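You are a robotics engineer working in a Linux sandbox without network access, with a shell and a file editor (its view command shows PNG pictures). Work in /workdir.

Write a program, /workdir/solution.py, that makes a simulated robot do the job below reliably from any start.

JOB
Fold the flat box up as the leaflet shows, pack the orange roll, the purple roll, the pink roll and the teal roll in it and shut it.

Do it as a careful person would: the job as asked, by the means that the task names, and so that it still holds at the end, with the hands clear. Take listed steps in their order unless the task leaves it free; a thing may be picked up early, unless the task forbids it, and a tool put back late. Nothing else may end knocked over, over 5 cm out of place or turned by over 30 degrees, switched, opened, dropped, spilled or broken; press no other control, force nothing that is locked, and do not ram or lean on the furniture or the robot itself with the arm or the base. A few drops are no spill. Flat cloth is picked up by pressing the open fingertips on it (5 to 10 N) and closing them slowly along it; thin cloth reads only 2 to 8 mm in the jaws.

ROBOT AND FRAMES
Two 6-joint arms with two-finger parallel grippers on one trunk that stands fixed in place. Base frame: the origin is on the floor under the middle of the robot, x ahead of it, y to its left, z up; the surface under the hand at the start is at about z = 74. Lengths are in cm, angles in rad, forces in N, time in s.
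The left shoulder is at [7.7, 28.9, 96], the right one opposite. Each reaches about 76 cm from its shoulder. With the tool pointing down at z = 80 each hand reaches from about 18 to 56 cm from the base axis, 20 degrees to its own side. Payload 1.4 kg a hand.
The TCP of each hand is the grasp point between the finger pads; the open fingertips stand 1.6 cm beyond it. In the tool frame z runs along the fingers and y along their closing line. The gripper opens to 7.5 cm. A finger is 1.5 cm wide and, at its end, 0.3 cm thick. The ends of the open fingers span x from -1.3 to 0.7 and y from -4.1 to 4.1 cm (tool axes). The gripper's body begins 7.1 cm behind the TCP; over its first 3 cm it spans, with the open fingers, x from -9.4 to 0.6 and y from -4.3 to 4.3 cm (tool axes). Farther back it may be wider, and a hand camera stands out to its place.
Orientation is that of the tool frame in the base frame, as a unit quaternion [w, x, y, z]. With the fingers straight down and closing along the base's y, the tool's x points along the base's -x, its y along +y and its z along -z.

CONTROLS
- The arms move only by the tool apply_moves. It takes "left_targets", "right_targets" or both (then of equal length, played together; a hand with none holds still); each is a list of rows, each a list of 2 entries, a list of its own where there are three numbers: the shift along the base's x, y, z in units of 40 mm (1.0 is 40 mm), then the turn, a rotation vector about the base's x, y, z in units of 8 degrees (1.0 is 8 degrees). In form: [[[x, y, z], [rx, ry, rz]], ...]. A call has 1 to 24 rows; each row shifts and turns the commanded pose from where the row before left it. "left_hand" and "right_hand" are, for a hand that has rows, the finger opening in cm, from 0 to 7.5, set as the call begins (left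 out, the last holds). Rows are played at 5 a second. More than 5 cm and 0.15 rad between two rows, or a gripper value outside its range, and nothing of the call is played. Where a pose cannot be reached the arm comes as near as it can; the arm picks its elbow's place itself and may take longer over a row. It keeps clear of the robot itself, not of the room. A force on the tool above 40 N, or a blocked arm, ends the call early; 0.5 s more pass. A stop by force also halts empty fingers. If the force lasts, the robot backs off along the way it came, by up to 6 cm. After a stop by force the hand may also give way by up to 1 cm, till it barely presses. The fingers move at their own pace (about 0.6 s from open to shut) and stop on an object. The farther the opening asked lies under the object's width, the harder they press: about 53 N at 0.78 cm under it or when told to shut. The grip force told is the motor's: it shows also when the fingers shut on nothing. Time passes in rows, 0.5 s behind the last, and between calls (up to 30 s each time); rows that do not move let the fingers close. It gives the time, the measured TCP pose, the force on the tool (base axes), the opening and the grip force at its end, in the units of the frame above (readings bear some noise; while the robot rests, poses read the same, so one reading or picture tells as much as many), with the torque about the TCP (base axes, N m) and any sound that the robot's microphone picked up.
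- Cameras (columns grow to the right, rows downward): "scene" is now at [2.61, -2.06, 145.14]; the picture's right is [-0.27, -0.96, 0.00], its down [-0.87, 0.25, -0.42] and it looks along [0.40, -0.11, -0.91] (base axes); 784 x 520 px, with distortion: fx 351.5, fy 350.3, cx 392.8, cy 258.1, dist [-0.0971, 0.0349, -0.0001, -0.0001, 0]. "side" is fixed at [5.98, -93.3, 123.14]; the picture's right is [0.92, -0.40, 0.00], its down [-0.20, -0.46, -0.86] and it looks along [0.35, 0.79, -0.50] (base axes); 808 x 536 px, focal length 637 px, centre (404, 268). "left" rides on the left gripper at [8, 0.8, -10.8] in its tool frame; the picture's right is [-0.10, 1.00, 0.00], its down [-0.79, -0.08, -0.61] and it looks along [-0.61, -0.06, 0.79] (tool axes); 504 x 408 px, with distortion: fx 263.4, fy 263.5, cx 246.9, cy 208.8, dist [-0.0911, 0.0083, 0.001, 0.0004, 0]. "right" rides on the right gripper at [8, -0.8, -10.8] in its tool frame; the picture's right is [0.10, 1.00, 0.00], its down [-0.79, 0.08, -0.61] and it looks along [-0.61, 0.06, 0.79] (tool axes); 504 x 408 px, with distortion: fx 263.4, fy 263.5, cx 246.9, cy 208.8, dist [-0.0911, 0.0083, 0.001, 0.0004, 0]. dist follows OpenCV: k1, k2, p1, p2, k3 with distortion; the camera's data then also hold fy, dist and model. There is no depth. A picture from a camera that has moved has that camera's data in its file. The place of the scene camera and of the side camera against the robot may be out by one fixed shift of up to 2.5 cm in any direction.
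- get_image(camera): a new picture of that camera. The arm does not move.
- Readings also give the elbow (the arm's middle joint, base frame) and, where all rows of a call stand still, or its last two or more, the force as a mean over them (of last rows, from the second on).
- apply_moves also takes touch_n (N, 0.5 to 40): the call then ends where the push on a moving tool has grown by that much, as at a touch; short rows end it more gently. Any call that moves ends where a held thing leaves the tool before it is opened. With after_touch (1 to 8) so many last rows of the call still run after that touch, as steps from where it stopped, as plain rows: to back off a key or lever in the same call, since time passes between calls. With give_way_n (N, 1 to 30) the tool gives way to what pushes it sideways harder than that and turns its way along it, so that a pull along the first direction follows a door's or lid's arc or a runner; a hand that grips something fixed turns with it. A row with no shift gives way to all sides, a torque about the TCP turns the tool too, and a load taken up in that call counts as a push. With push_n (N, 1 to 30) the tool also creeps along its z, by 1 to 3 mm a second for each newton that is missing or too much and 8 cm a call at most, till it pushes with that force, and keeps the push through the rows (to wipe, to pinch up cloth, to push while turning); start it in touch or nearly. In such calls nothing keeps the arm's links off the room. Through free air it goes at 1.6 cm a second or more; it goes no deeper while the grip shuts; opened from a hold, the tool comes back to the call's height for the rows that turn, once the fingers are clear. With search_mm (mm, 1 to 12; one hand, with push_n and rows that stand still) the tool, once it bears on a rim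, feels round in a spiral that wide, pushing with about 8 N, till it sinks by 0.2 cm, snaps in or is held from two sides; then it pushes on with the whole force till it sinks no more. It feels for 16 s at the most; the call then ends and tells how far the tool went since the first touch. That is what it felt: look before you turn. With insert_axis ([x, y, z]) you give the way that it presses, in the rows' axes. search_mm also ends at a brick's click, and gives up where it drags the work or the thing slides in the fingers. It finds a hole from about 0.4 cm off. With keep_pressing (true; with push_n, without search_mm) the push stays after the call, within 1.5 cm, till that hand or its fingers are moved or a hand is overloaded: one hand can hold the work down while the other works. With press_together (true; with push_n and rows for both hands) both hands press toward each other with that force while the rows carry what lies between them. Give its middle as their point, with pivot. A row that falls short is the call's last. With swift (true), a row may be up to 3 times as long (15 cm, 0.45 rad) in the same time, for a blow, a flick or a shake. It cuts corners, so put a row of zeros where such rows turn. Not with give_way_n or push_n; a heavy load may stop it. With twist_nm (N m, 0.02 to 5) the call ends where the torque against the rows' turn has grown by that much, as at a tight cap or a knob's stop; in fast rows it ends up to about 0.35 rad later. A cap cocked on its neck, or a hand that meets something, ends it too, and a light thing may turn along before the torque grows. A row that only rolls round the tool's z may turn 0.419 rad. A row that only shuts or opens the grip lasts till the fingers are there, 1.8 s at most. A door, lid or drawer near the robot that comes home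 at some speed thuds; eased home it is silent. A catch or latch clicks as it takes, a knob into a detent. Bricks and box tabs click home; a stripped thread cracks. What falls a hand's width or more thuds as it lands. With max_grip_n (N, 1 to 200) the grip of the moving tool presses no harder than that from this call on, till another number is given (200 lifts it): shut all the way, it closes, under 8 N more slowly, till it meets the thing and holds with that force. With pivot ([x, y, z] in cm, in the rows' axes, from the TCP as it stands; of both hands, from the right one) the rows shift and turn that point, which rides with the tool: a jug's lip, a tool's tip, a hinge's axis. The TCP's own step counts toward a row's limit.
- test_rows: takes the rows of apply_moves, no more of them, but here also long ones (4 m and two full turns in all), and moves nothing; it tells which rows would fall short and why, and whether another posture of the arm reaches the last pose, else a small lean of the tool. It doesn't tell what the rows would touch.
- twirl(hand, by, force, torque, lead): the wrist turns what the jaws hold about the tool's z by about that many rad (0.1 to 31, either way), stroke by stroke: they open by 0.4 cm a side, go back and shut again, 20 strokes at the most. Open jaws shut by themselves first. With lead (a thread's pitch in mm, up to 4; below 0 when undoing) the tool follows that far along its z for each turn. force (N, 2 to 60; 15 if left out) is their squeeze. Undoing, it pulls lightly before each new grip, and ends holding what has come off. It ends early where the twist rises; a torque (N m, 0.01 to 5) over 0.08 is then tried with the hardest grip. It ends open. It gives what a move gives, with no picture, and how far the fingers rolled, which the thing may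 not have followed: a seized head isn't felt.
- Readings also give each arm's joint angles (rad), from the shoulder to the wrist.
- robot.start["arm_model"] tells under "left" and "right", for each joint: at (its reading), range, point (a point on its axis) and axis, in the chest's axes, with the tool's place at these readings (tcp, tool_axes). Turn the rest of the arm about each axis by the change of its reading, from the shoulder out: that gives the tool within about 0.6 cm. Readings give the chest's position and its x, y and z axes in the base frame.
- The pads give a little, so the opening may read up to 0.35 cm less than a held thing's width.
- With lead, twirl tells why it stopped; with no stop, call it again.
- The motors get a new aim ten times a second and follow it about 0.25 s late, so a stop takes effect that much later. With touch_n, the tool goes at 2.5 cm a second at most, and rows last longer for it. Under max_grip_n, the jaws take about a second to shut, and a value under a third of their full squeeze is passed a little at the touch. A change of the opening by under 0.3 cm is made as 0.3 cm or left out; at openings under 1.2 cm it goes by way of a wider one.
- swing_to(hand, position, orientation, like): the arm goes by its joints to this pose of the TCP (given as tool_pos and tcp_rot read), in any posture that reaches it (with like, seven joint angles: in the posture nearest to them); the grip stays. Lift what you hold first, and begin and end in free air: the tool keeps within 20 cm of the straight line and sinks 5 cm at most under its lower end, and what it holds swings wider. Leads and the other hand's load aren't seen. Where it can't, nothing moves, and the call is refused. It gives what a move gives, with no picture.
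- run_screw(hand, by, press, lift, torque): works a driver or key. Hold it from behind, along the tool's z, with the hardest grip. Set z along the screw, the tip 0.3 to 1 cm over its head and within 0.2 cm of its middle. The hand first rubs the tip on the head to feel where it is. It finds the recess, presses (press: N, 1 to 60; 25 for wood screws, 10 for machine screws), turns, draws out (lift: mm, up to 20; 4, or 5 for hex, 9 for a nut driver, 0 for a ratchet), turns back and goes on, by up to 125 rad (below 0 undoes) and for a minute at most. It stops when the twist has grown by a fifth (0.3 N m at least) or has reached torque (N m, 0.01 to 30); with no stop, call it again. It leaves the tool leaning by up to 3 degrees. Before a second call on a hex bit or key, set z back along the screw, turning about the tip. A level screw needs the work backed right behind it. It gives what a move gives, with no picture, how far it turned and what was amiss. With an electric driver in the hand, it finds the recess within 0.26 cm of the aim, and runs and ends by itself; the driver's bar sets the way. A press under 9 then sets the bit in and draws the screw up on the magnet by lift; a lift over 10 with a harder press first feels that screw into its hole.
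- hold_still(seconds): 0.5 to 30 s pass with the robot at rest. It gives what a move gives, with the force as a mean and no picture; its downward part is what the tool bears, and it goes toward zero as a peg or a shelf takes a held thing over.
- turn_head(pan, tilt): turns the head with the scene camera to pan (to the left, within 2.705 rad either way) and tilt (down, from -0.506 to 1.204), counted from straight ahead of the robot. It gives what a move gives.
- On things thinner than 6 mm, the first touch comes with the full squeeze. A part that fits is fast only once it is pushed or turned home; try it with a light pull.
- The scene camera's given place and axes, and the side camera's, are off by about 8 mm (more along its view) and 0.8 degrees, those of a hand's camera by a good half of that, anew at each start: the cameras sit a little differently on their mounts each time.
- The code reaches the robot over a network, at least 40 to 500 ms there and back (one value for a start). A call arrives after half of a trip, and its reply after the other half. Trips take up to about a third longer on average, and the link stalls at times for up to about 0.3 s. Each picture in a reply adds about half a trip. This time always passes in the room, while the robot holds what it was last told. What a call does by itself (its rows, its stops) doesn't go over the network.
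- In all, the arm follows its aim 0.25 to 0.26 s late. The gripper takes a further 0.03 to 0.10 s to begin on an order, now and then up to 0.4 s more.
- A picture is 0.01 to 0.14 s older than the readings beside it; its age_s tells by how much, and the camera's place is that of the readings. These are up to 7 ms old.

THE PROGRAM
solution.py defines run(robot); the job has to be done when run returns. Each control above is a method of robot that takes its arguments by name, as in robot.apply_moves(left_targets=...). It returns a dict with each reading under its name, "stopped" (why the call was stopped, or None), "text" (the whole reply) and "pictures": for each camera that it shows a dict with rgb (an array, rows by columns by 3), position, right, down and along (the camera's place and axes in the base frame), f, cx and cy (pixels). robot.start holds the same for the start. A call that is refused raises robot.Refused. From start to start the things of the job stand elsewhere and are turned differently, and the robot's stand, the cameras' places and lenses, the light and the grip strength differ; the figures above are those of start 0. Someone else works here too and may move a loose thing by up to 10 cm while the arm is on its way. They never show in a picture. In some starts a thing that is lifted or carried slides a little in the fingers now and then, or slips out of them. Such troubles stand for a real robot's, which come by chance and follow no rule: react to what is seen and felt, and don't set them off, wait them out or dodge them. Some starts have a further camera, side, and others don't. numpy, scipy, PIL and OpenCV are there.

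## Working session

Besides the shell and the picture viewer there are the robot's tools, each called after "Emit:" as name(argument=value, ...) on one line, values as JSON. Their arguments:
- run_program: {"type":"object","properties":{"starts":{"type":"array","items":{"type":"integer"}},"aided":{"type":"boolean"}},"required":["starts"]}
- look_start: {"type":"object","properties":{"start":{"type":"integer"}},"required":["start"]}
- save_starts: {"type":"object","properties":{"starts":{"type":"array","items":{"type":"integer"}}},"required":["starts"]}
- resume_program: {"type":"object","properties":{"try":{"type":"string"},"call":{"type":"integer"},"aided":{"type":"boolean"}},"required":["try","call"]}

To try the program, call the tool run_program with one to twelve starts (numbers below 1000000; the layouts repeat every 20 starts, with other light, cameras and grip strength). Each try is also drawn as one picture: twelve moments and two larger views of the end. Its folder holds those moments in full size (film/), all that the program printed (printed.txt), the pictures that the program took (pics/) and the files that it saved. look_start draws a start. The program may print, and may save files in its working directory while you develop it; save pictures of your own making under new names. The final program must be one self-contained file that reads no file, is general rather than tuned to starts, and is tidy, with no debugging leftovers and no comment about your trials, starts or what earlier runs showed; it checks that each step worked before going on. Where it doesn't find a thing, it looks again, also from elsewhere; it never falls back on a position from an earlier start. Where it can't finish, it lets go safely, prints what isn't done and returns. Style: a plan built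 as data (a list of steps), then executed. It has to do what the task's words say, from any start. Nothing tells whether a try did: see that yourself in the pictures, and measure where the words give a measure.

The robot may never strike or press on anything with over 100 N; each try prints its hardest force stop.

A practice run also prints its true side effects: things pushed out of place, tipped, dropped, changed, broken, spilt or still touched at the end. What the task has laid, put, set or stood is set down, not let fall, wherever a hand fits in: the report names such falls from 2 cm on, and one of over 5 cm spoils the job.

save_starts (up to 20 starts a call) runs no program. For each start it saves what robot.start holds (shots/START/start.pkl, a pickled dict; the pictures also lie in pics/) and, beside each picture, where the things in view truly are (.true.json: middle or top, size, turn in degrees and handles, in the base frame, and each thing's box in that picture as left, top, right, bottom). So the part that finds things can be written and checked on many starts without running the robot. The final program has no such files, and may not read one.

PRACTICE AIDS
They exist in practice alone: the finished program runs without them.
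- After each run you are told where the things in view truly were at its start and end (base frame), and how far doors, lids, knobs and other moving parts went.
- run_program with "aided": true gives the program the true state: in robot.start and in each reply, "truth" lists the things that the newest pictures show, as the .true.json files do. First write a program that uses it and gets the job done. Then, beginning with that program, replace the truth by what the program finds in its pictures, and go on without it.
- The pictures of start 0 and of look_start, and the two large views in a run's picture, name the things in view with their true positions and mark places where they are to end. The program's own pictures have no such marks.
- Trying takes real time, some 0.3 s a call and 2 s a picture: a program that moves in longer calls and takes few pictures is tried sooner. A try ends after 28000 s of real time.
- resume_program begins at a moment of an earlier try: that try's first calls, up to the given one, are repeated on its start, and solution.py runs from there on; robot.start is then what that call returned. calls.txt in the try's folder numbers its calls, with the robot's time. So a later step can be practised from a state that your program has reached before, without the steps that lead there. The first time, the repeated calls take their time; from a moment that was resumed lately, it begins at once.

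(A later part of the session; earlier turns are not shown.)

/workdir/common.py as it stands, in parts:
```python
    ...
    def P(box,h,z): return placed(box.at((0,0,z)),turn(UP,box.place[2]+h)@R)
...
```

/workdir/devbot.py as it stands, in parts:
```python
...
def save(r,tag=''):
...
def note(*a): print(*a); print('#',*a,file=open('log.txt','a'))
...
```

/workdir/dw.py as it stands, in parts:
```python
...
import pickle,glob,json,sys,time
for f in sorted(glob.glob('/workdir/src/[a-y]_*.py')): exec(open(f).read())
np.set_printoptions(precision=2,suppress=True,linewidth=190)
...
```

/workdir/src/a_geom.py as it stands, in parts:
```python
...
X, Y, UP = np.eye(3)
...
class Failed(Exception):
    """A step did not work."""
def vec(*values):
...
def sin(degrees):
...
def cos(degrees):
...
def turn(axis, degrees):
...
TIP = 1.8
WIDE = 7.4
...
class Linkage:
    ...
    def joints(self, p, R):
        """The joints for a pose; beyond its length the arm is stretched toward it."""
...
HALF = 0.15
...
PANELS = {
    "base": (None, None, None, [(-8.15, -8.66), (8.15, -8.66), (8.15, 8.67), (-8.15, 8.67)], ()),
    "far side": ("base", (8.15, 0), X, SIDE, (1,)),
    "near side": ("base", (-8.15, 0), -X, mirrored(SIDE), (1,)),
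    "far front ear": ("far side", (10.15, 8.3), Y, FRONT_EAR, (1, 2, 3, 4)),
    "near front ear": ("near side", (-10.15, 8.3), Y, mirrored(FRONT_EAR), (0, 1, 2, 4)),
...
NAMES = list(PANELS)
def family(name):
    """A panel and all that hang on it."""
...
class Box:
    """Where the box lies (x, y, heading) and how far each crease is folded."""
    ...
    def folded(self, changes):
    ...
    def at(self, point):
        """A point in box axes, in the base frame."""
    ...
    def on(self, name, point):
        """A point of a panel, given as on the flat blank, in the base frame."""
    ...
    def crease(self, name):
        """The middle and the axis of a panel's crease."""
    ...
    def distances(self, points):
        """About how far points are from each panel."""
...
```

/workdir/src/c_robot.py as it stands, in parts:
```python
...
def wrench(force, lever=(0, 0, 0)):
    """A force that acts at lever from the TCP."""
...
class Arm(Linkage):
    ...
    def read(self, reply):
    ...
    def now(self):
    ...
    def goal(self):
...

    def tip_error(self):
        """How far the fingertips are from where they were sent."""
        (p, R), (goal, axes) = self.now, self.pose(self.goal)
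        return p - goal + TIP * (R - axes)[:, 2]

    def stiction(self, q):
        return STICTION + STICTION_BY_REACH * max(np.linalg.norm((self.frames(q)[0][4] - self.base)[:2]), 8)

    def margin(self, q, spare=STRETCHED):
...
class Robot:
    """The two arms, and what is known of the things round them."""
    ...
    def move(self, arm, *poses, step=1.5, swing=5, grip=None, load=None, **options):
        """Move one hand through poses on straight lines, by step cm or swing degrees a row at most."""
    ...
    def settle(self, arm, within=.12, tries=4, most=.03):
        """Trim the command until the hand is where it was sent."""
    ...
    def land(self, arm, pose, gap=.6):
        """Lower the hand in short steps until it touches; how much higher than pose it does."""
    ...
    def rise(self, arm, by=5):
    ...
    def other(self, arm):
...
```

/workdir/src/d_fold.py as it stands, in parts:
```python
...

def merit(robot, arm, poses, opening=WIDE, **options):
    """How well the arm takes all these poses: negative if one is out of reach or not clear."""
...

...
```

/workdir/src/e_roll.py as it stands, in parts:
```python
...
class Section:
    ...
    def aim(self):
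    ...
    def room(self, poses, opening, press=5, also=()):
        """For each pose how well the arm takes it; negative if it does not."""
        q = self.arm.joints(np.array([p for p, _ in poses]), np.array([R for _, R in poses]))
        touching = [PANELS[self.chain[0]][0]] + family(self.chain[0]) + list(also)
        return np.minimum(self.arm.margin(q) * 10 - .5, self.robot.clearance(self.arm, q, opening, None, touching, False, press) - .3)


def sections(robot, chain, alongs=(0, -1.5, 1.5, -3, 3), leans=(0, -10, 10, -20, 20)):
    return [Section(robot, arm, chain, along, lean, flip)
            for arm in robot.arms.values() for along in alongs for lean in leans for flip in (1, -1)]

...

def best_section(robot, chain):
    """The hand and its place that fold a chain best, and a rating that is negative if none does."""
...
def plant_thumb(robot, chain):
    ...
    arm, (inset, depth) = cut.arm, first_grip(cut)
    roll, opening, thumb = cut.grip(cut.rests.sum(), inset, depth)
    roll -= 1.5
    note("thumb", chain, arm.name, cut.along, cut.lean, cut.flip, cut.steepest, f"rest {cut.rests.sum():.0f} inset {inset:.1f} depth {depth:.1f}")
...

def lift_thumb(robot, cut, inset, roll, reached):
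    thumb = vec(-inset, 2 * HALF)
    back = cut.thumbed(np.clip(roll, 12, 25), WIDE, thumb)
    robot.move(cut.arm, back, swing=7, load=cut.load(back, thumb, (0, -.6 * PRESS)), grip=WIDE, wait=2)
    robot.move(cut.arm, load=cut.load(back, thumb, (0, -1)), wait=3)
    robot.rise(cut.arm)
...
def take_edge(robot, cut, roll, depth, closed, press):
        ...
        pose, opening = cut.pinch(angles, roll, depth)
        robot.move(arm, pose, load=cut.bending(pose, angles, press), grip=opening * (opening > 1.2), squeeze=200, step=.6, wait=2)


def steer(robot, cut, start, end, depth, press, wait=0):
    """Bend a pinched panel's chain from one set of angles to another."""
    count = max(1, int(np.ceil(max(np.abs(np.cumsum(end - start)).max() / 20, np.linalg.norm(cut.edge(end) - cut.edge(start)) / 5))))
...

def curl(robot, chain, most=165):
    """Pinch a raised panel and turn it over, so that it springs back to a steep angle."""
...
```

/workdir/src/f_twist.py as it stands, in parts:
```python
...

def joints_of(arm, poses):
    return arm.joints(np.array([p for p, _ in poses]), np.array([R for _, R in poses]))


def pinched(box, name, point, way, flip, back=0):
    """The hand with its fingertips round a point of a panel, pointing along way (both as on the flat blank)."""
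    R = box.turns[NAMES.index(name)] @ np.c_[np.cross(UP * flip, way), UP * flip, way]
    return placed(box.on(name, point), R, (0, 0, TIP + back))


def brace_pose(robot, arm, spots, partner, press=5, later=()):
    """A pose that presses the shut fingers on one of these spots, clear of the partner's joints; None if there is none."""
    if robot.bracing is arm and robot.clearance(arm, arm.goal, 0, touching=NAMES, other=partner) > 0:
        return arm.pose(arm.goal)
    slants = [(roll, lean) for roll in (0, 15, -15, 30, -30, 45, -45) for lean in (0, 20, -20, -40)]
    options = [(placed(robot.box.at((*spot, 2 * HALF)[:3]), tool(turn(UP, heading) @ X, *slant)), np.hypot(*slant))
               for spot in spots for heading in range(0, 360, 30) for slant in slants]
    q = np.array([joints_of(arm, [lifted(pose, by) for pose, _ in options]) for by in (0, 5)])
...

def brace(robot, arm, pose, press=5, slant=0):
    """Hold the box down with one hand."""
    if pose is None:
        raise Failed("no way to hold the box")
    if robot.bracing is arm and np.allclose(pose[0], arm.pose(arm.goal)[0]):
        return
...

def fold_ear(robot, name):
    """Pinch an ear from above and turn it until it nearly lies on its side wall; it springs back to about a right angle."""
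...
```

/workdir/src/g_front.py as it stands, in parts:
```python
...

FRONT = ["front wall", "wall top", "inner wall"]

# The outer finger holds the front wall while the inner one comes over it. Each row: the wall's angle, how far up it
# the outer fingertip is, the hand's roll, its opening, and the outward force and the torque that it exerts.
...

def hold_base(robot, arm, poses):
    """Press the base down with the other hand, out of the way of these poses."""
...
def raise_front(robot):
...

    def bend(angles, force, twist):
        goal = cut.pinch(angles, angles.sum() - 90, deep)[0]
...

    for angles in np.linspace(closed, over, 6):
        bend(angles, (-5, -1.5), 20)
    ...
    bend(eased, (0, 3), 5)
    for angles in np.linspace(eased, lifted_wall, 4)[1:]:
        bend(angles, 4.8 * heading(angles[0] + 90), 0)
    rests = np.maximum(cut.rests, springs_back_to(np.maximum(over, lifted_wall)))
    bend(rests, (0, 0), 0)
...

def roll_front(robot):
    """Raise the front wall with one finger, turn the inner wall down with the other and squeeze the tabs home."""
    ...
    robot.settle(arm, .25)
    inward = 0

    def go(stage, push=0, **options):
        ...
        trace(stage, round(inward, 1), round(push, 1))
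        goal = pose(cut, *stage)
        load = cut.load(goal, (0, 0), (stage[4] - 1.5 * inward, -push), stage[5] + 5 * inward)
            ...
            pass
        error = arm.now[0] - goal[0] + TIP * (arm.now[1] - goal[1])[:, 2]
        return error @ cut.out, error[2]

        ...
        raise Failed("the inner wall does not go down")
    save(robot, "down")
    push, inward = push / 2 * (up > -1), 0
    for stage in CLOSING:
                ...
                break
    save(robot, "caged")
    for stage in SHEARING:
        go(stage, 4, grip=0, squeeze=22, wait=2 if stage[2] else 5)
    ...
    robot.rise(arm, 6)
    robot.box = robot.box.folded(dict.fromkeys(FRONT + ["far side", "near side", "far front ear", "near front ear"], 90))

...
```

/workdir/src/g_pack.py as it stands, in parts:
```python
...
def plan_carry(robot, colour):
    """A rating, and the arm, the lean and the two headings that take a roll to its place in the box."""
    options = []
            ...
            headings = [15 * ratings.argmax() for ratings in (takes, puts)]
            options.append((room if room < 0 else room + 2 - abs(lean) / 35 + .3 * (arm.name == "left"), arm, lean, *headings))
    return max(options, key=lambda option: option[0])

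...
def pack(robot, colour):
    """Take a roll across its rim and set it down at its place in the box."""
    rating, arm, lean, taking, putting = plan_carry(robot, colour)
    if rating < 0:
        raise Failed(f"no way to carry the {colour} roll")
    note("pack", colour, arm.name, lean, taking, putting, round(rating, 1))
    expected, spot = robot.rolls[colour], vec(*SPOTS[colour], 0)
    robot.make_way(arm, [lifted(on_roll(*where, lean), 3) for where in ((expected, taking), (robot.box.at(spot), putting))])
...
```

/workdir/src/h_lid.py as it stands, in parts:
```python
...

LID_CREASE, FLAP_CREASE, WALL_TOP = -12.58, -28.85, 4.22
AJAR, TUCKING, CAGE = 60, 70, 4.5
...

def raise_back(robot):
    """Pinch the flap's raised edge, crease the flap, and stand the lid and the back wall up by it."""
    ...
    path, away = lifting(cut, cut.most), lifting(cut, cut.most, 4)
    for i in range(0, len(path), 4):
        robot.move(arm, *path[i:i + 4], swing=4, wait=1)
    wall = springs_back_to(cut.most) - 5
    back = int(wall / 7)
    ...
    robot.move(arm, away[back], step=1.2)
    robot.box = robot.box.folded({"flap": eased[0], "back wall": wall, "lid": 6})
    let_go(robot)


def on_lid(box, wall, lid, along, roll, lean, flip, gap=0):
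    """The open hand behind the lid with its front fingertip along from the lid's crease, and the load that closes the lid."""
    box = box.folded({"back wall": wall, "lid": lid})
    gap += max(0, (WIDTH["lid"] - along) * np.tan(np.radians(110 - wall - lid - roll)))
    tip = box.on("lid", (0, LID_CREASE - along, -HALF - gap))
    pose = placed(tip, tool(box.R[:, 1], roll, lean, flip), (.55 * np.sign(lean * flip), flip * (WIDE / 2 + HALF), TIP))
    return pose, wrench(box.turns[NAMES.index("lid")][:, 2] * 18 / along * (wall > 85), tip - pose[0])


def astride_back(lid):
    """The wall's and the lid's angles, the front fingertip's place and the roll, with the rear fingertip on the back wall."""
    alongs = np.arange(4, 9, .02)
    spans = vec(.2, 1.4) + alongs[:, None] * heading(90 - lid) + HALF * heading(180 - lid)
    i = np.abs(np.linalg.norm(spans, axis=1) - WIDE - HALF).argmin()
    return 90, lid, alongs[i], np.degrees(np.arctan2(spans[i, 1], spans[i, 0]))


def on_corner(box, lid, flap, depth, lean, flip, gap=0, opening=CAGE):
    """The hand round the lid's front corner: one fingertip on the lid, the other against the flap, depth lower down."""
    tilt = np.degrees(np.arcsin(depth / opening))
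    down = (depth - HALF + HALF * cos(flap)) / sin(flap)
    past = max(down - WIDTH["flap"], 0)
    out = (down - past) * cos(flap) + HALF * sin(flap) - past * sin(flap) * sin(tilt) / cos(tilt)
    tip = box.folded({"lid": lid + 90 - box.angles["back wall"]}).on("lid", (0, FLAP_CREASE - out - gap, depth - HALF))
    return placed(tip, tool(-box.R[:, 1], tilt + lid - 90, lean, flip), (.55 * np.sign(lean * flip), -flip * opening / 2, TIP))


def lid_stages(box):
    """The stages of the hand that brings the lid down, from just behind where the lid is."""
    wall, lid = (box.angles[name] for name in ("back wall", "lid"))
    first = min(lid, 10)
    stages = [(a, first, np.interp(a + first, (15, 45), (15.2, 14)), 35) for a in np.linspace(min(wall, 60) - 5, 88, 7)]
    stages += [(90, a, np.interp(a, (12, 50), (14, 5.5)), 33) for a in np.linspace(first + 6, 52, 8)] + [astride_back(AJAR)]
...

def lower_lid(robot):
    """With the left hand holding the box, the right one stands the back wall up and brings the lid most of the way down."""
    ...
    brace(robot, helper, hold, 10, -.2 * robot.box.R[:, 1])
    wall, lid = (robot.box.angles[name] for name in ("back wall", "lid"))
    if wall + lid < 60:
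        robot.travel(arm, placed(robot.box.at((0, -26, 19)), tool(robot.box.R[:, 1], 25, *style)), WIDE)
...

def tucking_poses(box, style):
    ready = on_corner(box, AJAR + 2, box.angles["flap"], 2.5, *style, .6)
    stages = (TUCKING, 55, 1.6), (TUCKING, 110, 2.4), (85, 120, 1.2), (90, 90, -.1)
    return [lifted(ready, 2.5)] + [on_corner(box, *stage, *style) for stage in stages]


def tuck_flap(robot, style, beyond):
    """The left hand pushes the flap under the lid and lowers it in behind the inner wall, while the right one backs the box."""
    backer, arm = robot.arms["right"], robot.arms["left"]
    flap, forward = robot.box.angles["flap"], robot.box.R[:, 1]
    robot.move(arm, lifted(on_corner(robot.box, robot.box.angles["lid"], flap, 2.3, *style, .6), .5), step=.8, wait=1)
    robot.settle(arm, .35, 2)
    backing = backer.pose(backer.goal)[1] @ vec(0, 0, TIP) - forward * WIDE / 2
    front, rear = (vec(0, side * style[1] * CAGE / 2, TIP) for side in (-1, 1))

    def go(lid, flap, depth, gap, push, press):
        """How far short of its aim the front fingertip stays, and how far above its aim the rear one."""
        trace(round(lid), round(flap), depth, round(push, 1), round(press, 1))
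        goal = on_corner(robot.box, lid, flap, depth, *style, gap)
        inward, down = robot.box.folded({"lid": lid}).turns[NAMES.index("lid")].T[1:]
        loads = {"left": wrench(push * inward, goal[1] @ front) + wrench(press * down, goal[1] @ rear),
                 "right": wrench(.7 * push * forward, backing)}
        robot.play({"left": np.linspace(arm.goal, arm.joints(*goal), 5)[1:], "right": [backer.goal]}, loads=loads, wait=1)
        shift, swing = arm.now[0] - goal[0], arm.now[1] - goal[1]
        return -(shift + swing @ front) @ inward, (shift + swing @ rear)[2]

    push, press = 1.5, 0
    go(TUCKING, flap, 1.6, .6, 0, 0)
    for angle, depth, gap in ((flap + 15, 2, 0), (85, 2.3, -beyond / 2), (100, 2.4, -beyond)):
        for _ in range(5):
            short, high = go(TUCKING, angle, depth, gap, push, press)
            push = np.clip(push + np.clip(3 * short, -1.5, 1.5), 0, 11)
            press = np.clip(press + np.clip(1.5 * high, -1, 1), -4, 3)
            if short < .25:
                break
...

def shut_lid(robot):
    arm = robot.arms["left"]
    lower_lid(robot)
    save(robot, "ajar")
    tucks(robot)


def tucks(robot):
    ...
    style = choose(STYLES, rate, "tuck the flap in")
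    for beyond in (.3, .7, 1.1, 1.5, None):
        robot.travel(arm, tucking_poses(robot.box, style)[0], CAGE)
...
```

```bash
cd /workdir && cat > ed.py <<'EOF'
def sub(f,a,b,n=1):
    f=f if '/' in f or f.endswith('.py') else [x for x in __import__('glob').glob('/workdir/src/'+f+'*.py')][0]
    s=open(f).read(); assert s.count(a)>=1,(f,a); assert n==0 or s.count(a)==1,('many',f,a); open(f,'w').write(s.replace(a,b))
def cut(f,a,b,new):
    "replace from the start of a up to the start of b"
    f=f if '/' in f or f.endswith('.py') else [x for x in __import__('glob').glob('/workdir/src/'+f+'*.py')][0]
    s=open(f).read(); assert s.count(a)==1,(f,a,s.count(a)); i=s.index(a); j=s.index(b,i) if b else len(s); open(f,'w').write(s[:i]+new+s[j:])
EOF
python3 - <<'EOF'
from ed import *
# ---- d_fold
cut('d_fold','def merit(',None,'''def joints_of(arm, poses):
    return arm.joints(np.array([p for p, _ in poses]), np.array([R for _, R in poses]))


def merit(robot, arm, poses, opening=WIDE, **options):
    """How well the arm takes all these poses: negative if one is out of reach or not clear."""
    q = joints_of(arm, poses)
    margin = arm.margin(q).min()
    if margin < 0 or np.abs(np.diff(q[:, 5])).max(initial=0) > 2.5:
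        return margin - 9
    return min(margin * 10 - .4, robot.clearance(arm, q, opening, **{"touching": NAMES, **options}).min())


def best_of(options, rate):
    """The highest rating, and the option that has it. Plans are rated so that 1 is good and 0 is impossible."""
    return max(((rate(option), option) for option in options), key=lambda pair: pair[0], default=(0, None))
''')
# ---- e_roll
sub('e_roll','''        q = self.arm.joints(np.array([p for p, _ in poses]), np.array([R for _, R in poses]))
        touching = [PANELS[self.chain[0]][0]] + family(self.chain[0]) + list(also)
''','''        q = joints_of(self.arm, poses)
        touching = [PANELS[self.chain[0]][0]] + family(self.chain[0]) + list(also)
        if self.arm.margin(q[0]) < .05:
            return np.full(len(q), -1)
''')
cut('e_roll','def best_section(','    roll, opening, thumb = cut.grip(cut.rests.sum(), inset, depth)\n    roll -= 1.5','''def plan_thumb(robot, chain):
    """The hand and its place that fold a chain best. A panel that lies nearly flat only rises with an upright hand."""
    flat = sum(robot.box.angles[name] for name in chain) < 9
    cuts = sections(robot, chain, (0,) if flat else (0, -10, 10, -20, 20))
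    inset, depth = first_grip(cuts[0])
    first, opening, thumb = cuts[0].grip(cuts[0].rests.sum(), inset, depth)
    rolls = np.r_[first, np.arange(38, first, -5.)[::-1]]

    def rate(cut):
        poses = [cut.thumbed(first, opening, thumb, 7)] + [cut.thumbed(roll, opening, thumb) for roll in rolls]
        rooms = np.minimum.accumulate(cut.room(poses, WIDE, PRESS))[1:]
        cut.steepest, room = rolls[rooms > 0].max(initial=0), rooms[rolls >= 20][0]
        return (room > 0) * (min(room, 1.5) / 4 + cut.steepest / 45 - abs(cut.lean) / 150 - abs(cut.along) / 70)

    return best_of(cuts, rate)


def plant_thumb(robot, chain):
    """Press one finger on the card behind a crease, with the other just outside the panel's edge."""
    cut = planned(robot, plan_thumb, chain)
    arm, (inset, depth) = cut.arm, first_grip(cut)
''')
sub('e_roll','def sections(robot, chain, alongs=(0, -1.5, 1.5, -3, 3), leans=(0, -10, 10, -20, 20)):','def sections(robot, chain, leans=range(-30, 31, 10)):')
sub('e_roll','for along in alongs for','for along in (0, -1.5, 1.5, -3, 3) for')
sub('e_roll','''    lift_thumb(robot, cut, inset, roll, reached)


def take_edge''','''    lift_thumb(robot, cut, inset, roll, reached)
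    return arm


def take_edge''')
cut('e_roll','def curl(',None,'''def pinch_depth(cut, roll):
    """How far up the outer pad a raised edge can be taken."""
    return min(2.2, (cut.edge(cut.rests)[1] + HALF) / cos(roll), (cut.widths[-1] - .6) * sin(cut.rests.sum() - roll))


def plan_curl(robot, chain):
    rolls = np.arange(-25, 76, 5.)

    def rate(cut):
        turning = cut.room([cut.pinch(cut.bent(90 + roll), roll, 2)[0] for roll in rolls], 1, first=5)
        entering = cut.room([cut.pinch(cut.rests, roll, pinch_depth(cut, roll), back)[0] for roll in rolls[:6] for back in (0, 6)], 6, first=10)
        starts = np.flatnonzero(np.minimum(turning[:6], entering.reshape(-1, 2).min(1)) > 0)
        if not len(starts):
            return 0
        first = starts[np.abs(rolls[starts] - np.clip(cut.rests.sum() - 40, -25, 0)).argmin()]
        cut.rolls = rolls[first], rolls[first + np.argmax(np.r_[turning[first:], -1] < 0) - 1]
        return (cut.rolls[1] - .4 * max(cut.rolls[0] - cut.rests.sum() + 40, 0) - abs(cut.lean) / 6 - abs(cut.along) / 3) / 35

    return best_of(sections(robot, chain), rate)


def curl(robot, chain):
    """Pinch a raised panel and turn it over, so that it springs back to a steep angle."""
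    cut = planned(robot, plan_curl, chain)
    arm, (first, last), press = cut.arm, cut.rolls, 5
    depth = pinch_depth(cut, first)
    note("curl", chain, arm.name, cut.along, cut.lean, cut.flip, first, last, round(depth, 1))
    closed, over = cut.bent(90 + first), cut.bent(90 + last)
    robot.make_way(arm, [cut.pinch(cut.bent(90 + roll), roll, depth, back)[0] for roll in (first, last / 2, last) for back in (0, 7)])
    take_edge(robot, cut, first, depth, closed, press)
    steer(robot, cut, closed, over, depth, press, wait=2)
    eased = cut.bent(max(cut.rests.sum(), 90 + first))
    steer(robot, cut, over, eased, depth, 1, wait=1)
    robot.move(arm, grip=3, wait=3)
    robot.move(arm, cut.pinch(eased, sum(eased) - 90, depth, depth + 4)[0], step=1.2, grip=4)
    robot.box = robot.box.folded(dict(zip(chain, cut.rests)))
    return arm
''')
# keep room() simple: skip the costly part when nothing is in reach
sub('e_roll','''        if self.arm.margin(q[0]) < .05:
            return np.full(len(q), -1)
        return np.minimum(self.arm.margin(q) * 10 - .5, self.robot.clearance(self.arm, q, opening, None, touching, False, press) - .3)
''','''        room = self.arm.margin(q) * 10 - .5
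        reached = room > 0
        if reached.any():
            room[reached] = np.minimum(room[reached], self.robot.clearance(self.arm, q[reached], opening, None, touching, False, press) - .3)
        return room
''')
sub('e_roll',', 1, first=5)',', 1)')
sub('e_roll',', 6, first=10)',', 6)')
# ---- f_twist
cut('f_twist','def joints_of(','def pinched(','')
cut('f_twist','def fold_ear(',None,'''def ear_poses(box, name, grip, angle, back=None):
    """The hand that holds an ear at an angle; with back, it is astride the ear as that stands, so far above it."""
    pose = pinched(box.folded({PANELS[name][0]: 90, name: angle}), name, *grip)
    return pose if back is None else placed(box.on(name, grip[0]), pose[1], (0, 0, TIP + back))


def plan_ear(robot, name):
    box, wall, side = robot.box, PANELS[name][0], np.sign(PANELS[name][1][0])
    rest = box.angles[name]

    def span(arm, grip, most):
        angles = np.arange(most, rest - 1, -7.)[::-1]
        q = joints_of(arm, [ear_poses(box, name, grip, a) for a in angles] + [ear_poses(box, name, grip, a, 6) for a in angles[:5]])
        room = np.minimum(arm.margin(q) * 10 - .6, robot.clearance(arm, q, 3, None, [name, wall], False) - .5)
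        for first in np.flatnonzero(np.minimum(room[:5], room[len(angles):]) > 0)[:1]:
            angles = angles[first:first + np.argmax(np.r_[room[first:len(angles)], -1] < 0)]
            if springs_back_to(angles[-1]) > max(rest + 2, 70):
                yield angles[-1] - first - 4 * abs(grip[1][1]) - 3 * (robot.bracing is arm), arm, grip, angles

    spots = [(-6 * side, 15.5), (0, 15.5), (-6 * side, 11), (-5 * side, -5), (-5 * side, -18)]
    options = [option for arm in robot.arms.values() for grip, most in ear_grips(name) for option in span(arm, grip, most)]
    for _, arm, grip, angles in sorted(options, key=lambda option: -option[0])[:8]:
        poses = [ear_poses(box, name, grip, angles[0], 6), lifted(ear_poses(box, name, grip, 90), 4)]
        hold = brace_pose(robot, robot.other(arm), spots, joints_of(arm, poses + [ear_poses(box, name, grip, a) for a in angles[::-3]]))
        if hold is not None:
            return (angles[-1] - 125) / (32 if "back" in name else 22), (arm, grip, angles, hold)
    return 0, None


def fold_ear(robot, name):
    """Pinch an ear from above and turn it until it nearly lies on its side wall; it springs back to about a right angle."""
    arm, grip, angles, hold = planned(robot, plan_ear, name)

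    def pose(angle, back=None):
        return ear_poses(robot.box, name, grip, angle, back)

    note("ear", name, arm.name, *grip, angles[[0, -1]])
    brace(robot, robot.other(arm), hold)
    robot.travel(arm, pose(angles[0], 6), 5.5)
    robot.look(arm.name)
    robot.move(arm, pose(angles[0], 3), step=1, wait=1)
    robot.settle(arm, .25)
    robot.move(arm, pose(angles[0], 0), step=.7, wait=1)
    robot.move(arm, pose(angles[0]), step=.5, grip=0, squeeze=200, wait=4)
    if not arm.pinches():
        raise Failed(f"the fingers missed the {name}")
    axis, done = robot.box.folded({PANELS[name][0]: 90}).crease(name)[1], 1
    while done < len(angles) and arm.felt[3:] @ -axis < 25:
        stop = max(min(done + 7, len(angles) - 3), done + 1)
        robot.move(arm, *map(pose, angles[done:stop]), swing=8, load=np.r_[0, 0, 0, 4 * axis], wait=1)
        done = stop
    rest = max(robot.box.angles[name], springs_back_to(angles[done - 1]))
    robot.box = robot.box.folded({name: rest})
    robot.move(arm, *map(pose, np.linspace(angles[done - 1], rest, 11)), pose(rest, 0), swing=8, wait=1)
    robot.move(arm, grip=3, wait=3)
    robot.move(arm, pose(rest, 3.5), step=1.2)
''')
sub('f_twist','ear_poses','on_ear',0)
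sub('f_twist','''    if pose is None:
        raise Failed("no way to hold the box")
''','')
sub('c_robot','''    def tip_error(self):
        """How far the fingertips are from where they were sent."""
        (p, R), (goal, axes) = self.now, self.pose(self.goal)
        return p - goal + TIP * (R - axes)[:, 2]
''','''    def tip_error(self):
        """How far the fingertips are from where they were sent."""
        (p, R), (goal, axes) = self.now, self.pose(self.goal)
        return p - goal + TIP * (R - axes)[:, 2]

    def pinches(self):
        return .08 < self.opening < .9
''')
EOF
grep -h "take_edge" runs/0{67,77,83,88,89,92}*/log.txt runs/05[9]*/log.txt runs/06[0-6]*/log.txt | sed -E 's/ T[-0-9,]+//g' | cut -c1-150 | tail -40; grep -h "fold_ear" runs/083*/log.txt | sed -E 's/ T[-0-9,]+//g' | cut -c1-120 | head -14
```

```text
489 take_edge:1078 L6 e0.2,-0.1,-0.2 r0,0,0 F-2,2,2 o3.3g0 | 
494 take_edge:1088 L5 e0.2,0.4,-0.6 r1,0,0 F0,0,0 o1.2g1 | fw2 wt18 iw7
498 take_edge:1088 L4 e0.2,0.3,-0.3 r1,0,0 F3,0,-3 o1.2g1 | fw3
499 take_edge:1088 L5 e0.3,-0.4,0.6 r-1,0,0 F0,0,-2 o0.2g59 | fw7 wt34 iw22
500 take_edge:1088 L4 e0.2,0.2,-0.1 r0,0,0 F0,1,-3 o0.2g59 | fw9
610 take_edge:1080 R6 e-0.2,-0.1,-0.5 r0,0,-1 F6,-1,-2 o3.9g0 | 
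618 take_edge:1090 R6 e0.3,-0.1,-0.4 r0,-1,-1 F-2,0,0 o1.4g10 | fwg29
619 take_edge:1090 R4 e-0.8,-0.1,-0.1 r0,2,-1 F2,0,4 o0.2g59 | fwg76
620 take_edge:1090 R4 e0.3,-0.1,-0.6 r0,-1,-1 F6,-1,3 o0.2g59 | fwg78
682 take_edge:1080 R6 e-0.6,-0.1,-0.4 r0,-1,0 F0,0,2 o3.6g0 | 
687 take_edge:1090 R4 e-0.9,0.2,-0.8 r2,1,0 F0,-1,-1 o1.3g4 | nwg29 B40.3,-16.9,-10.0
688 take_edge:1090 R4 e-0.7,0.2,-0.8 r1,0,0 F0,0,-1 o0.7g18 | nwg47 B40.6,-16.9,-10.0
689 take_edge:1090 R4 e-1.3,0.2,-1.0 r2,1,0 F-1,1,-1 o0.7g18 | 
782 take_edge:1080 R6 e-0.5,-0.2,-0.3 r-1,1,-1 F-1,1,2 o3.4g0 | 
788 take_edge:1090 R5 e0.0,0.4,0.4 r2,0,-1 F-1,0,4 o0.4g59 | flap45
789 take_edge:1090 R4 e0.1,0.3,0.0 r1,0,-1 F2,-2,2 o0.3g59 | flap54
790 take_edge:1090 R4 e0.1,-0.1,-0.3 r0,0,-1 F3,-1,2 o0.2g59 | flap61
784 take_edge:1081 R6 e-0.3,0.0,-0.2 r-1,0,-1 F0,0,2 o3.2g0 | 
791 take_edge:1091 R5 e-0.1,0.4,0.4 r2,0,-1 F-3,-1,4 o0.3g60 | flap49
792 take_edge:1091 R4 e0.1,0.2,0.0 r1,0,-1 F2,-2,2 o0.2g59 | flap58
793 take_edge:1091 R4 e0.1,-0.2,-0.4 r0,0,-1 F3,-3,0 o0.2g59 | flap63
72 take_edge:1034 R6 e0.3,0.0,0.1 r0,-1,0 F5,0,-1 o4.4g0 | 
81 take_edge:1044 R5 e0.3,0.3,-0.5 r0,0,0 F1,0,0 o1.8g4 | fs39
82 take_edge:1044 R4 e0.1,0.4,-0.2 r1,0,0 F6,1,4 o0.3g18 | fs77 B38.7,-14.9,-7.0
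83 take_edge:1044 R4 e0.7,0.3,-0.7 r1,-1,0 F5,1,3 o0.2g18 | fs79
120 take_edge:1034 R6 e-0.1,-0.1,0.0 r0,0,0 F-1,0,2 o4.2g0 | 
123 take_edge:1044 R4 e-0.4,-0.2,-0.3 r-1,1,0 F1,1,0 o1.7g4 | ns44 B38.3,-15.5,-9.0
124 take_edge:1044 R4 e-0.5,-0.3,-0.3 r-1,1,0 F-1,0,-1 o0.7g10 | ns66
125 take_edge:1044 R4 e-1.0,-0.6,-0.6 r-2,2,0 F-2,0,0 o0.7g8 | ns67 B38.2,-15.8,-9.0
335 take_edge:1034 R6 e-0.3,0.4,-0.5 r1,0,0 F3,5,-2 o3.2g0 | 
342 take_edge:1044 R6 e-0.2,0.2,-1.2 r1,1,-1 F-1,0,4 o1.4g8 | wt15 iw2 B37.6,-19.2,-8.0
343 take_edge:1044 R4 e0.0,0.5,-0.8 r2,0,-1 F3,4,5 o0.6g28 | wt28 iw10
344 take_edge:1044 R4 e0.1,0.3,-0.5 r1,0,-1 F2,3,7 o0.2g59 | wt37 iw24
304 fold_ear:1234 R5 e-0.3,0.6,0.3 r1,1,0 F0,0,2 o5.4g0 | 
306 fold_ear:1236 R6 e-0.1,0.0,-0.1 r0,0,0 F0,0,2 o5.4g0 | 
307 fold_ear:1237 R8 e0.6,0.0,-0.6 r0,-1,0 F6,3,-2 o0.2g59 | fs89 ffe12 fw-1
308 fold_ear:1243 R9 e0.2,-0.3,-0.3 r-1,0,0 F-4,-2,-1 o0.2g59 | fs88 ffe61 iw1
309 fold_ear:1243 R8 e0.0,-0.1,-0.3 r-1,0,0 F-5,-2,0 o0.2g58 | ffe111 bw-1 B38.3,-16.2,-10.0
310 fold_ear:1243 R4 e0.2,0.5,-0.3 r0,-1,-3 F-1,0,-1 o0.2g59 | ffe129 fw-2 B38.6,-16.1,-9.0
311 fold_ear:1247 R13 e-0.1,-0.5,-0.8 r-1,0,1 F-4,-2,-1 o0.2g60 | ffe73
312 fold_ear:1248 R4 e-0.3,-0.6,-0.6 r-1,1,1 F-3,-3,0 o3.0g0 | fs85 ffe67 bw0
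313 fold_ear:1249 R3 e0.4,-0.2,-0.1 r-1,-1,1 F0,0,-2 o3.0g0 | 
328 fold_ear:1234 L5 e0.3,-0.1,0.2 r0,0,0 F0,0,2 o5.5g0 | 
330 fold_ear:1236 L6 e0.0,0.1,-0.2 r0,0,0 F0,0,1 o5.5g0 | 
331 fold_ear:1237 L7 e-0.8,0.2,-0.2 r1,1,-1 F-3,2,0 o0.2g58 | ns91 nfe13 fw1 B37.9,-15.8,-8.0
332 fold_ear:1243 L8 e-0.5,0.3,-0.4 r0,1,0 F-4,3,0 o0.2g59 | ns90 nfe59 B38.4,-15.8,-10.0
333 fold_ear:1243 L8 e-0.4,0.2,-0.3 r1,1,0 F-5,5,0 o0.2g58 | nfe108 bw-2 lid1
```

```bash
cd /workdir && python3 - <<'EOF'
from ed import *
sub('e_roll','''        robot.move(arm, pose, load=cut.bending(pose, angles, press), grip=opening * (opening > 1.2), squeeze=200, step=.6, wait=2)
''','''        robot.move(arm, pose, load=cut.bending(pose, angles, press), grip=opening * (opening > 1.2), squeeze=200, step=.6, wait=2)
    if not arm.pinches():
        robot.box = robot.box.folded(dict(zip(cut.chain, cut.rests * min(1, 13 / cut.rests.sum()))))
        raise Failed(f"the fingers missed the {cut.chain[-1]}")
''')
cut('g_front','def hold_base(','    def bend(angles','''CLOSED, LIFTED = vec(6, 47, 12), vec(52, 48, 0)     # the three creases as the edge is taken, and with the wall raised


def base_hold(robot, arm, poses, press, ys):
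    """Where the other hand can press the base down, out of the way of these poses; None if nowhere."""
    holds = (brace_pose(robot, robot.other(arm), [(x, y) for x in (0, -3, 3)], joints_of(arm, poses), press) for y in ys)
    return next((hold for hold in holds if hold is not None), None)


def front_cuts(robot):
    return [cut for cut in sections(robot, FRONT) if cut.arm.name == "left"]


def curled(roll):
    return vec(9, roll + 71, 10)


def plan_raise(robot):
    rolls = np.arange(10, 31, 5)

    def pose(cut, angles, back=0):
        return cut.pinch(angles, angles.sum() - 90, pinch_depth(cut, -25), back)[0]

    def rate(cut):
        poses = [cut.pinch(cut.rests, -25, pinch_depth(cut, -25), back)[0] for back in (6, 0)] + [pose(cut, LIFTED)]
        rooms = np.minimum.accumulate(cut.room(poses + [pose(cut, curled(roll)) for roll in rolls], 4, 0, NAMES))[3:]
        cut.most = rolls[rooms > 0].max(initial=0)
        return cut.most and (cut.most + 15 - abs(cut.lean) / 3 - abs(cut.along)) / 32

    rating, cut = best_of(front_cuts(robot), rate)
    poses = [pose(cut, CLOSED, 7), pose(cut, curled(cut.most)), pose(cut, LIFTED), pose(cut, LIFTED, 5)]
    hold = base_hold(robot, cut.arm, poses, 20, (0, -2, -4, -6)) if rating > 0 else None
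    return rating * (hold is not None), (cut, hold)


def raise_front(robot):
    """Pinch the inner wall's lifted edge, crease the wall top by it, and then the front wall."""
    cut, hold = planned(robot, plan_raise)
    arm, deep, over = cut.arm, pinch_depth(cut, -25), curled(cut.most)
    note("raise", arm.name, cut.along, cut.lean, cut.flip, cut.most, round(deep, 1))
    brace(robot, robot.other(arm), hold, 20, .15 * robot.box.R[:, 1])
    take_edge(robot, cut, -25, deep, CLOSED, 0)

''')
sub('g_front','np.linspace(closed, over, 6)','np.linspace(CLOSED, over, 6)')
sub('g_front','np.linspace(eased, lifted_wall, 4)','np.linspace(eased, LIFTED, 4)')
sub('g_front','np.maximum(over, lifted_wall)','np.maximum(over, LIFTED)')
cut('g_front','def roll_front(','    inward = 0\n','''def on_front(cut, angle, height, roll, opening, *_, back=0):
    """The hand with its outer finger against the front wall."""
    tip = height * heading(angle) + HALF * heading(angle - 90)
    corner = (WIDTH["front wall"] + .2) * heading(angle) + HALF * heading(angle - 90)
    tip = tip + heading(roll) * max(0, (corner - tip) @ heading(roll))
    return cut.pose(tip, roll, opening / 2, back)


def lifting_stages(rest):
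    """The stage in which the outer finger is put under the front wall, and those that raise it."""
    start = vec(max(rest - 10, 10), 3.1, -45, WIDE, 0, 0)
    stages = np.vstack([np.linspace(np.r_[rest, start[1:]], LIFTING[0], 4)[1:], LIFTING[1:]])
    stages[:3, 4:] = [(-5.5 * sin(angle), 20) for angle in stages[:3, 0]]
    return start, stages


def plan_roll(robot):
    start, stages = lifting_stages(robot.box.angles["front wall"])

    def poses(cut):
        return [on_front(cut, *start, back=6)] + [on_front(cut, *stage) for stage in (start, *stages, *ROLLING, *SHEARING[::3])]

    def rate(cut):
        room = cut.room(poses(cut), 5, 8, NAMES).min()
        return (room > 0) * (min(room, 1) + 2 - abs(cut.lean) / 20 - abs(cut.along) / 5) / 1.8

    rating, cut = best_of(front_cuts(robot), rate)
    hold = base_hold(robot, cut.arm, poses(cut)[::3] + poses(cut)[-1:], 20, (0, -2, -4, -6)) if rating > 0 else None
    return rating * (hold is not None), (cut, hold)


def roll_front(robot):
    """Raise the front wall with one finger, turn the inner wall down with the other and squeeze the tabs home."""
    cut, hold = planned(robot, plan_roll)
    arm, (start, stages) = cut.arm, lifting_stages(robot.box.angles["front wall"])
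    note("roll", arm.name, cut.along, cut.lean, cut.flip)
    brace(robot, robot.other(arm), hold, 20, .15 * robot.box.R[:, 1])
    robot.travel(arm, on_front(cut, *start, back=6), WIDE)
    robot.look(arm.name)
    cut.aim()
    robot.move(arm, on_front(cut, *start), step=1, wait=1)
    robot.settle(arm, .25)
    robot.box = robot.box.folded({"front wall": 50, "wall top": 50, "inner wall": 40})
''')
sub('g_front','goal = pose(cut, *stage)','goal = on_front(cut, *stage)')
sub('g_front','''        error = arm.now[0] - goal[0] + TIP * (arm.now[1] - goal[1])[:, 2]
''','''        error = arm.now[0] - goal[0] + TIP * (arm.now[1] - goal[1])[:, 2]
''')
sub('g_front','    save(robot, "down")\n','')
sub('g_front','    save(robot, "caged")\n','')
cut('g_front','    robot.box = robot.box.folded(dict.fromkeys(FRONT + ["far side"',None,'''    let_go(robot)
    robot.box = robot.box.folded(dict.fromkeys(FRONT + ["far side", "near side", "far front ear", "near front ear"], 89))
    return arm


def on_wall_top(box, R):
    return placed(box.at((0, 8.2, WALL_TOP + .1)), R)


def plan_press(robot):
    def rate(option):
        arm, lean, R = option
        room = merit(robot, arm, [lifted(on_wall_top(robot.box, R), by) for by in (0, 5)], other=False, press=15)
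        return min(room, 1) * (1.5 - abs(lean) / 40 - .3 * (arm.name == "left"))

    return best_of([(arm, lean, tool(robot.box.R[:, 0], 0, lean, flip))
                    for arm in robot.arms.values() for lean in (0, -15, 15) for flip in (1, -1)], rate)


def press_home(robot):
    """Press on the wall top with both fingertips until the inner wall's tabs are home in their slots."""
    arm, _, R = planned(robot, plan_press)
    robot.make_way(arm, [lifted(on_wall_top(robot.box, R), by) for by in (0, 5)])
    robot.travel(arm, lifted(on_wall_top(robot.box, R), 5), WIDE)
    robot.look(arm.name)
    pose = on_wall_top(robot.box, R)
    robot.move(arm, lifted(pose, 1), wait=1)
    robot.settle(arm, .2)
    pose = lifted(pose, robot.land(arm, pose))
    for force in (5, 10, 15, 20, 24, 28):
        robot.move(arm, pose, load=wrench(-UP * force, TIP * R[:, 2]), wait=1)
    robot.move(arm, wait=4)
    robot.rise(arm)
    return arm
''')
sub('g_front','''FRONT = ["front wall", "wall top", "inner wall"]
''','''FRONT = ["front wall", "wall top", "inner wall"]
WALL_TOP = 4.22
''')
sub('h_lid','LID_CREASE, FLAP_CREASE, WALL_TOP = -12.58, -28.85, 4.22','LID_CREASE, FLAP_CREASE = -12.58, -28.85')
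cut('h_lid','def raise_back(','    for i in range(0, len(path), 4):','''FLAP_OVER, FLAP_REST = vec(100), vec(58)


def flap_grip(cut):
    """The roll with which the flap's edge is taken, and how deep."""
    roll = np.clip(cut.rests[0] - 40, -25, 0)
    return roll, pinch_depth(cut, roll)


def lid_lifting(cut, depth, most, back=0):
    """The poses of a hand that holds the flap, as the back wall rises to the angle most."""
    box, pose = cut.robot.box, cut.pinch(FLAP_REST, FLAP_REST[0] - 90, depth, back)[0]
    return [carried(pose, box, box.folded({"back wall": wall, "lid": min(wall / 2, 12)}), "lid") for wall in np.arange(0, most + 1, 7.)]


def plan_back(robot):
    cuts = [cut for cut in sections(robot, ["flap"]) if cut.arm.name == "right"]
    roll, depth = flap_grip(cuts[0])

    def rate(cut):
        poses = [cut.pinch(cut.rests, roll, depth, back)[0] for back in (6, 0)] + [cut.pinch(FLAP_OVER, FLAP_OVER[0] - 90, depth)[0]]
        rooms = [cut.room(poses + lid_lifting(cut, depth, 63, back), 3, also=family("back wall")) for back in (0, 4)]
        cut.most = 7 * (np.argmax(np.r_[np.min(rooms, 0), -1] < 0) - 4)
        return cut.most - abs(cut.lean) / 4 - abs(cut.along)

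    _, cut = best_of(cuts, rate)
    for most in range(cut.most, 42, -7):
        poses = lid_lifting(cut, depth, most)[::-2] + lid_lifting(cut, depth, most - 28, 4)[-1:]
        hold = base_hold(robot, cut.arm, poses, 8, (1, 4))
        if hold is not None:
            return (most - 35) / 20, (cut, most, hold)
    return 0, None


def raise_back(robot):
    """Pinch the flap's raised edge, crease the flap, and stand the lid and the back wall up by it."""
    cut, most, hold = planned(robot, plan_back)
    arm, (roll, depth) = cut.arm, flap_grip(cut)
    note("back", arm.name, cut.along, cut.lean, cut.flip, most, round(depth, 1))
    brace(robot, robot.other(arm), hold, 8)
    take_edge(robot, cut, roll, depth, vec(90 + roll), 3)
    steer(robot, cut, vec(90 + roll), FLAP_OVER, depth, 3, wait=2)
    steer(robot, cut, FLAP_OVER, FLAP_REST, depth, 0)
    path, away = lid_lifting(cut, depth, most), lid_lifting(cut, depth, most, 4)
''')
sub('h_lid','springs_back_to(cut.most) - 5','springs_back_to(most) - 5')
sub('h_lid','''robot.box.folded({"flap": eased[0], "back wall": wall, "lid": 6})
    let_go(robot)
''','''robot.box.folded({"flap": 50, "back wall": wall - 3, "lid": 1})
    let_go(robot)
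    return arm
''')
cut('h_lid','def lower_lid(','    wall, lid = (robot.box.angles[name] for name in ("back wall", "lid"))\n    if wall','''def tucking_poses(box, style):
    ready = on_corner(box, AJAR + 2, box.angles["flap"], 2.5, *style, .6)
    stages = (TUCKING, 55, 1.6), (TUCKING, 110, 2.4), (85, 120, 1.2), (90, 90, -.1)
    return [lifted(ready, 2.5)] + [on_corner(box, *stage, *style) for stage in stages]


def plan_tuck(robot, backer):
    """The style of the left hand that tucks the flap in, while the right arm is at the joints backer."""
    arm, shut = robot.arms["left"], robot.box.folded({"back wall": 90, "lid": 90})

    def rate(style):
        poses = tucking_poses(robot.box.folded({"back wall": 90}), style)
        room = min(merit(robot, arm, poses, CAGE, box=shut, other=False), merit(robot, arm, poses[:4], CAGE, box=shut, other=backer[None]))
        return min(room, 1) * (1.8 - abs(style[0]) / 50)

    return best_of(STYLES, rate)


def plan_lid(robot):
    arm, helper, box = robot.arms["right"], robot.arms["left"], robot.box
    rating, style = best_of(STYLES, lambda s: min(1, merit(robot, arm, sweep(box, s), other=False)) * (1.8 - abs(s[0]) / 50))
    q, later = joints_of(arm, sweep(box, style)[::-3]), [box.folded({"back wall": 90, "lid": a}) for a in (45, AJAR, AJAR + 8)]
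    rating = rating if rating <= 0 else min(rating, plan_tuck(robot, q[0])[0])
    hold = brace_pose(robot, helper, [(x, 8.3, WALL_TOP) for x in (0, -4, 4)], q, 10, later) if rating > 0 else None
    return rating * (hold is not None), (style, hold)


def lower_lid(robot):
    """With the left hand holding the box, the right one stands the back wall up and brings the lid most of the way down."""
    arm, helper = robot.arms["right"], robot.arms["left"]
    style, hold = planned(robot, plan_lid)
    note("shut", style)
    brace(robot, helper, hold, 10, -.2 * robot.box.R[:, 1])
''')
cut('h_lid','''def tucking_poses(box, style):
    ready = on_corner(box, AJAR + 2, box.angles["flap"], 2.5, *style, .6)
    stages = (TUCKING, 55, 1.6), (TUCKING, 110, 2.4), (85, 120, 1.2), (90, 90, -.1)
    return [lifted(ready, 2.5)] + [on_corner(box, *stage, *style) for stage in stages]


def tuck_flap''','(robot, style, beyond):','def tuck_flap')
cut('h_lid','def shut_lid(','    for beyond in','''def shut_lid(robot):
    arm = robot.arms["left"]
    lower_lid(robot)
    rating, style = plan_tuck(robot, robot.arms["right"].goal)
    if rating <= 0:
        raise Failed("no way to tuck the flap in")
''')
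sub('g_pack','''    """A rating, and the arm, the lean and the two headings that take a roll to its place in the box."""''','''    """The arm, the lean and the two headings that take a roll to its place in the box."""''')
sub('g_pack','''            options.append((room if room < 0 else room + 2 - abs(lean) / 35 + .3 * (arm.name == "left"), arm, lean, *headings))
''','''            options.append((min(room * 2, room + 2 - abs(lean) / 35 + .3 * (arm.name == "left")), (arm, lean, *headings)))
''')
sub('g_pack','''    rating, arm, lean, taking, putting = plan_carry(robot, colour)
    if rating < 0:
        raise Failed(f"no way to carry the {colour} roll")
    note("pack", colour, arm.name, lean, taking, putting, round(rating, 1))
''','''    arm, lean, taking, putting = planned(robot, plan_carry, colour)
    note("pack", colour, arm.name, lean, taking, putting)
''')
EOF
cat > t27.py <<'EOF'
"feasibility maps without obstacles"
from dw import *
import types
from multiprocessing import Pool
st=pickle.load(open('shots/18/start.pkl','rb')); r=Robot(types.SimpleNamespace(start=st))
S={'far side':83,'near side':83}; E={**S,**{n:87 for n in NAMES if n.endswith(' ear')}}; F={**{n:89 for n in E},**dict.fromkeys(FRONT,89)}; W={**F,'far wing':93,'near wing':93}
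def panel(n,b): return [({**b,n:a},p,[n]) for a,p in((0,plan_thumb),(18,plan_curl),(75,plan_thumb))]
ST={'far':panel('far side',{}),'near':panel('near side',{'far side':83}),
 'ears':[(S,plan_ear,n) for n in NAMES if n.endswith(' ear')],
 'lift':[(E,plan_thumb,FRONT[1:])],'front':[({**E,'wall top':9,'inner wall':8},plan_raise),({**E,'front wall':25,'wall top':50},plan_roll),(F,plan_press)],
 'fwing':panel('far wing',F),'nwing':panel('near wing',{**F,'far wing':93}),'back':[(W,plan_thumb,['flap']),({**W,'flap':17},plan_back)],
 'lid':[({**W,'flap':50,'back wall':22,'lid':1},plan_lid)]}
def f(p):
    out=''
    for k in KS:
        v=9
        for a,pl,*args in ST[k]:
            r.box=Box(p).folded(a); v=min(v,pl(r,*args)[0])
            if v<=0: break
        out+='-' if v<=0 else '#' if v>=1 else str(int(v*10))
    return out
if __name__=='__main__':
    KS=list(ST)
    if len(sys.argv)==1:
        for k in ST:
            for a,pl,*args in ST[k]:
                r.box=Box((38.5,-17,-5)).folded(a); t=time.time(); v=pl(r,*args)[0]; print(k,pl.__name__,args,round(v,2),f'{time.time()-t:.2f}s')
    else:
      xs=range(31,45,3); print(KS)
      with Pool(2) as P:
        for y in eval(sys.argv[1]):
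            print('y',y,'  x:',list(xs))
            for h in (20,10,0,-10,-20): print(f'{h:4d}',' '.join(P.map(f,[(x,y,h) for x in xs])),flush=True)
EOF
OMP_NUM_THREADS=1 python3 t27.py
```

```text
far plan_thumb [['far side']] 1.22 0.05s
far plan_curl [['far side']] 1.72 1.05s
far plan_thumb [['far side']] 1.22 0.20s
near plan_thumb [['near side']] 1.22 0.05s
near plan_curl [['near side']] 1.22 1.07s
near plan_thumb [['near side']] 1.22 0.16s
ears plan_ear ['far front ear'] 1.26 2.68s
ears plan_ear ['near front ear'] 1.77 2.22s
ears plan_ear ['far back ear'] 1.16 1.09s
ears plan_ear ['near back ear'] 1.25 0.96s
lift plan_thumb [['wall top', 'inner wall']] 1.07 0.04s
front plan_raise [] 1.09 2.81s
front plan_roll [] 1.11 3.11s
front plan_press [] 1.5 0.01s
fwing plan_thumb [['far wing']] 1.22 0.05s
fwing plan_curl [['far wing']] 1.52 1.04s
fwing plan_thumb [['far wing']] 1.22 0.16s
nwing plan_thumb [['near wing']] 1.06 0.04s
nwing plan_curl [['near wing']] 1.29 0.93s
nwing plan_thumb [['near wing']] 1.22 0.15s
back plan_thumb [['flap']] 1.22 0.03s
back plan_back [] 1.4 1.15s
lid plan_lid [] 1.4 1.09s
```

```bash
cd /workdir && python3 - <<'EOF'
from ed import *
cut('f_twist','    slants = [(roll, lean) for','def brace(','''    tips = [robot.box.at((*spot, 2 * HALF)[:3]) for spot in spots]
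    poses = [placed(tip, R) for tip in tips for R, _ in BRACING]
    q = np.array([joints_of(arm, [lifted(pose, by) for pose in poses]) for by in (0, 5)])
    reach, upright = np.minimum(arm.margin(q).min(0) * 10 - .6, 2), np.tile([1.5 - slant / 50 for _, slant in BRACING], len(tips))
    flat = [name for name, R, gap in zip(NAMES, robot.box.turns, robot.box.distances(tips[0])) if R[2, 2] > cos(15) or gap < 1.5]
    best = 0, None
    for i in np.argsort(-reach - upright):
        if reach[i] > 0 and reach[i] + upright[i] > best[0]:
            room = min(reach[i], robot.clearance(arm, q[:, i], 0, None, flat, partner, press, -.5).min(),
                       *(robot.clearance(arm, q[0, i], 0, box, flat, False, 0, .3) for box in later))
            best = max(best, ((room > 0) * (room + upright[i]), poses[i]), key=lambda pair: pair[0])
    return best[1]


''')
sub('f_twist','def pinched(','''BRACING = [(tool(turn(UP, heading) @ X, roll, lean), np.hypot(roll, lean))
           for heading in range(0, 360, 30) for roll in (0, 15, -15, 30, -30, 45, -45) for lean in (0, 20, -20, -40)]


def pinched(''')
EOF
export OMP_NUM_THREADS=1 OPENBLAS_NUM_THREADS=1; python3 t27.py | grep -E "ear|raise|roll|back|lid"; (python3 t27.py '(-10,-17,-24,-31)' > v/maps.txt 2>&1 &)
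```

```text
near plan_thumb [['near side']] 1.22 0.04s
near plan_curl [['near side']] 1.22 0.83s
near plan_thumb [['near side']] 1.22 0.13s
ears plan_ear ['far front ear'] 1.26 1.88s
ears plan_ear ['near front ear'] 1.77 1.57s
ears plan_ear ['far back ear'] 1.16 0.43s
ears plan_ear ['near back ear'] 1.25 0.42s
front plan_raise [] 1.09 2.20s
front plan_roll [] 1.11 1.34s
nwing plan_thumb [['near wing']] 1.06 0.04s
nwing plan_curl [['near wing']] 1.29 0.96s
nwing plan_thumb [['near wing']] 1.22 0.16s
back plan_thumb [['flap']] 1.22 0.03s
back plan_back [] 1.4 1.09s
lid plan_lid [] 1.4 1.07s
```

```bash
cd /workdir && sleep 420; cat v/maps.txt
```

```text
['far', 'near', 'ears', 'lift', 'front', 'fwing', 'nwing', 'back', 'lid']
y -10   x: [31, 34, 37, 40, 43]
  20 #---5#### #66-##### ##6###### ##9###### -#2##99##
  10 #-9-##9## #-#8##### #8##-#### ####-#### ##-9-#9##
   0 #-#-##-## #-#8-#-## ######### ##4###### ##--#####
 -10 #-#9----# #-#9##--# ######-## ##58##### 9#--#####
 -20 #--9----# ##99#7--# ##9#-#--# ##55##8-# ##--###7#
y -17   x: [31, 34, 37, 40, 43]
  20 #----#### #-3--#### ##3#-#### ##3#-#### ####-#9-#
  10 #-6--#### #--9-#### #83#2#### ####4#### ####7####
   0 #---8#-## #-3###-## ##3###### ####9#### ####7####
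 -10 #-35----# #-##-8-## ######-## ######### ##-#7####
 -20 #--5----# ####----# ####-9-7# ####-#-## ##-87####
y -24   x: [31, 34, 37, 40, 43]
  20 #----###- #8---###- ##3#-##-- ##3#--#-- ##3#--8--
  10 #----###- #--#-###- ##3#-###- ####-###- ####-#9#-
   0 #----###- #--#-#### #93#-#### ####-###2 ####-###-
 -10 #----#--- #-##-###9 ####1#### ####-#### ##-#-###8
 -20 #--64---- ####7---# ####5#-## ##-#4#-## ##-#-####
```

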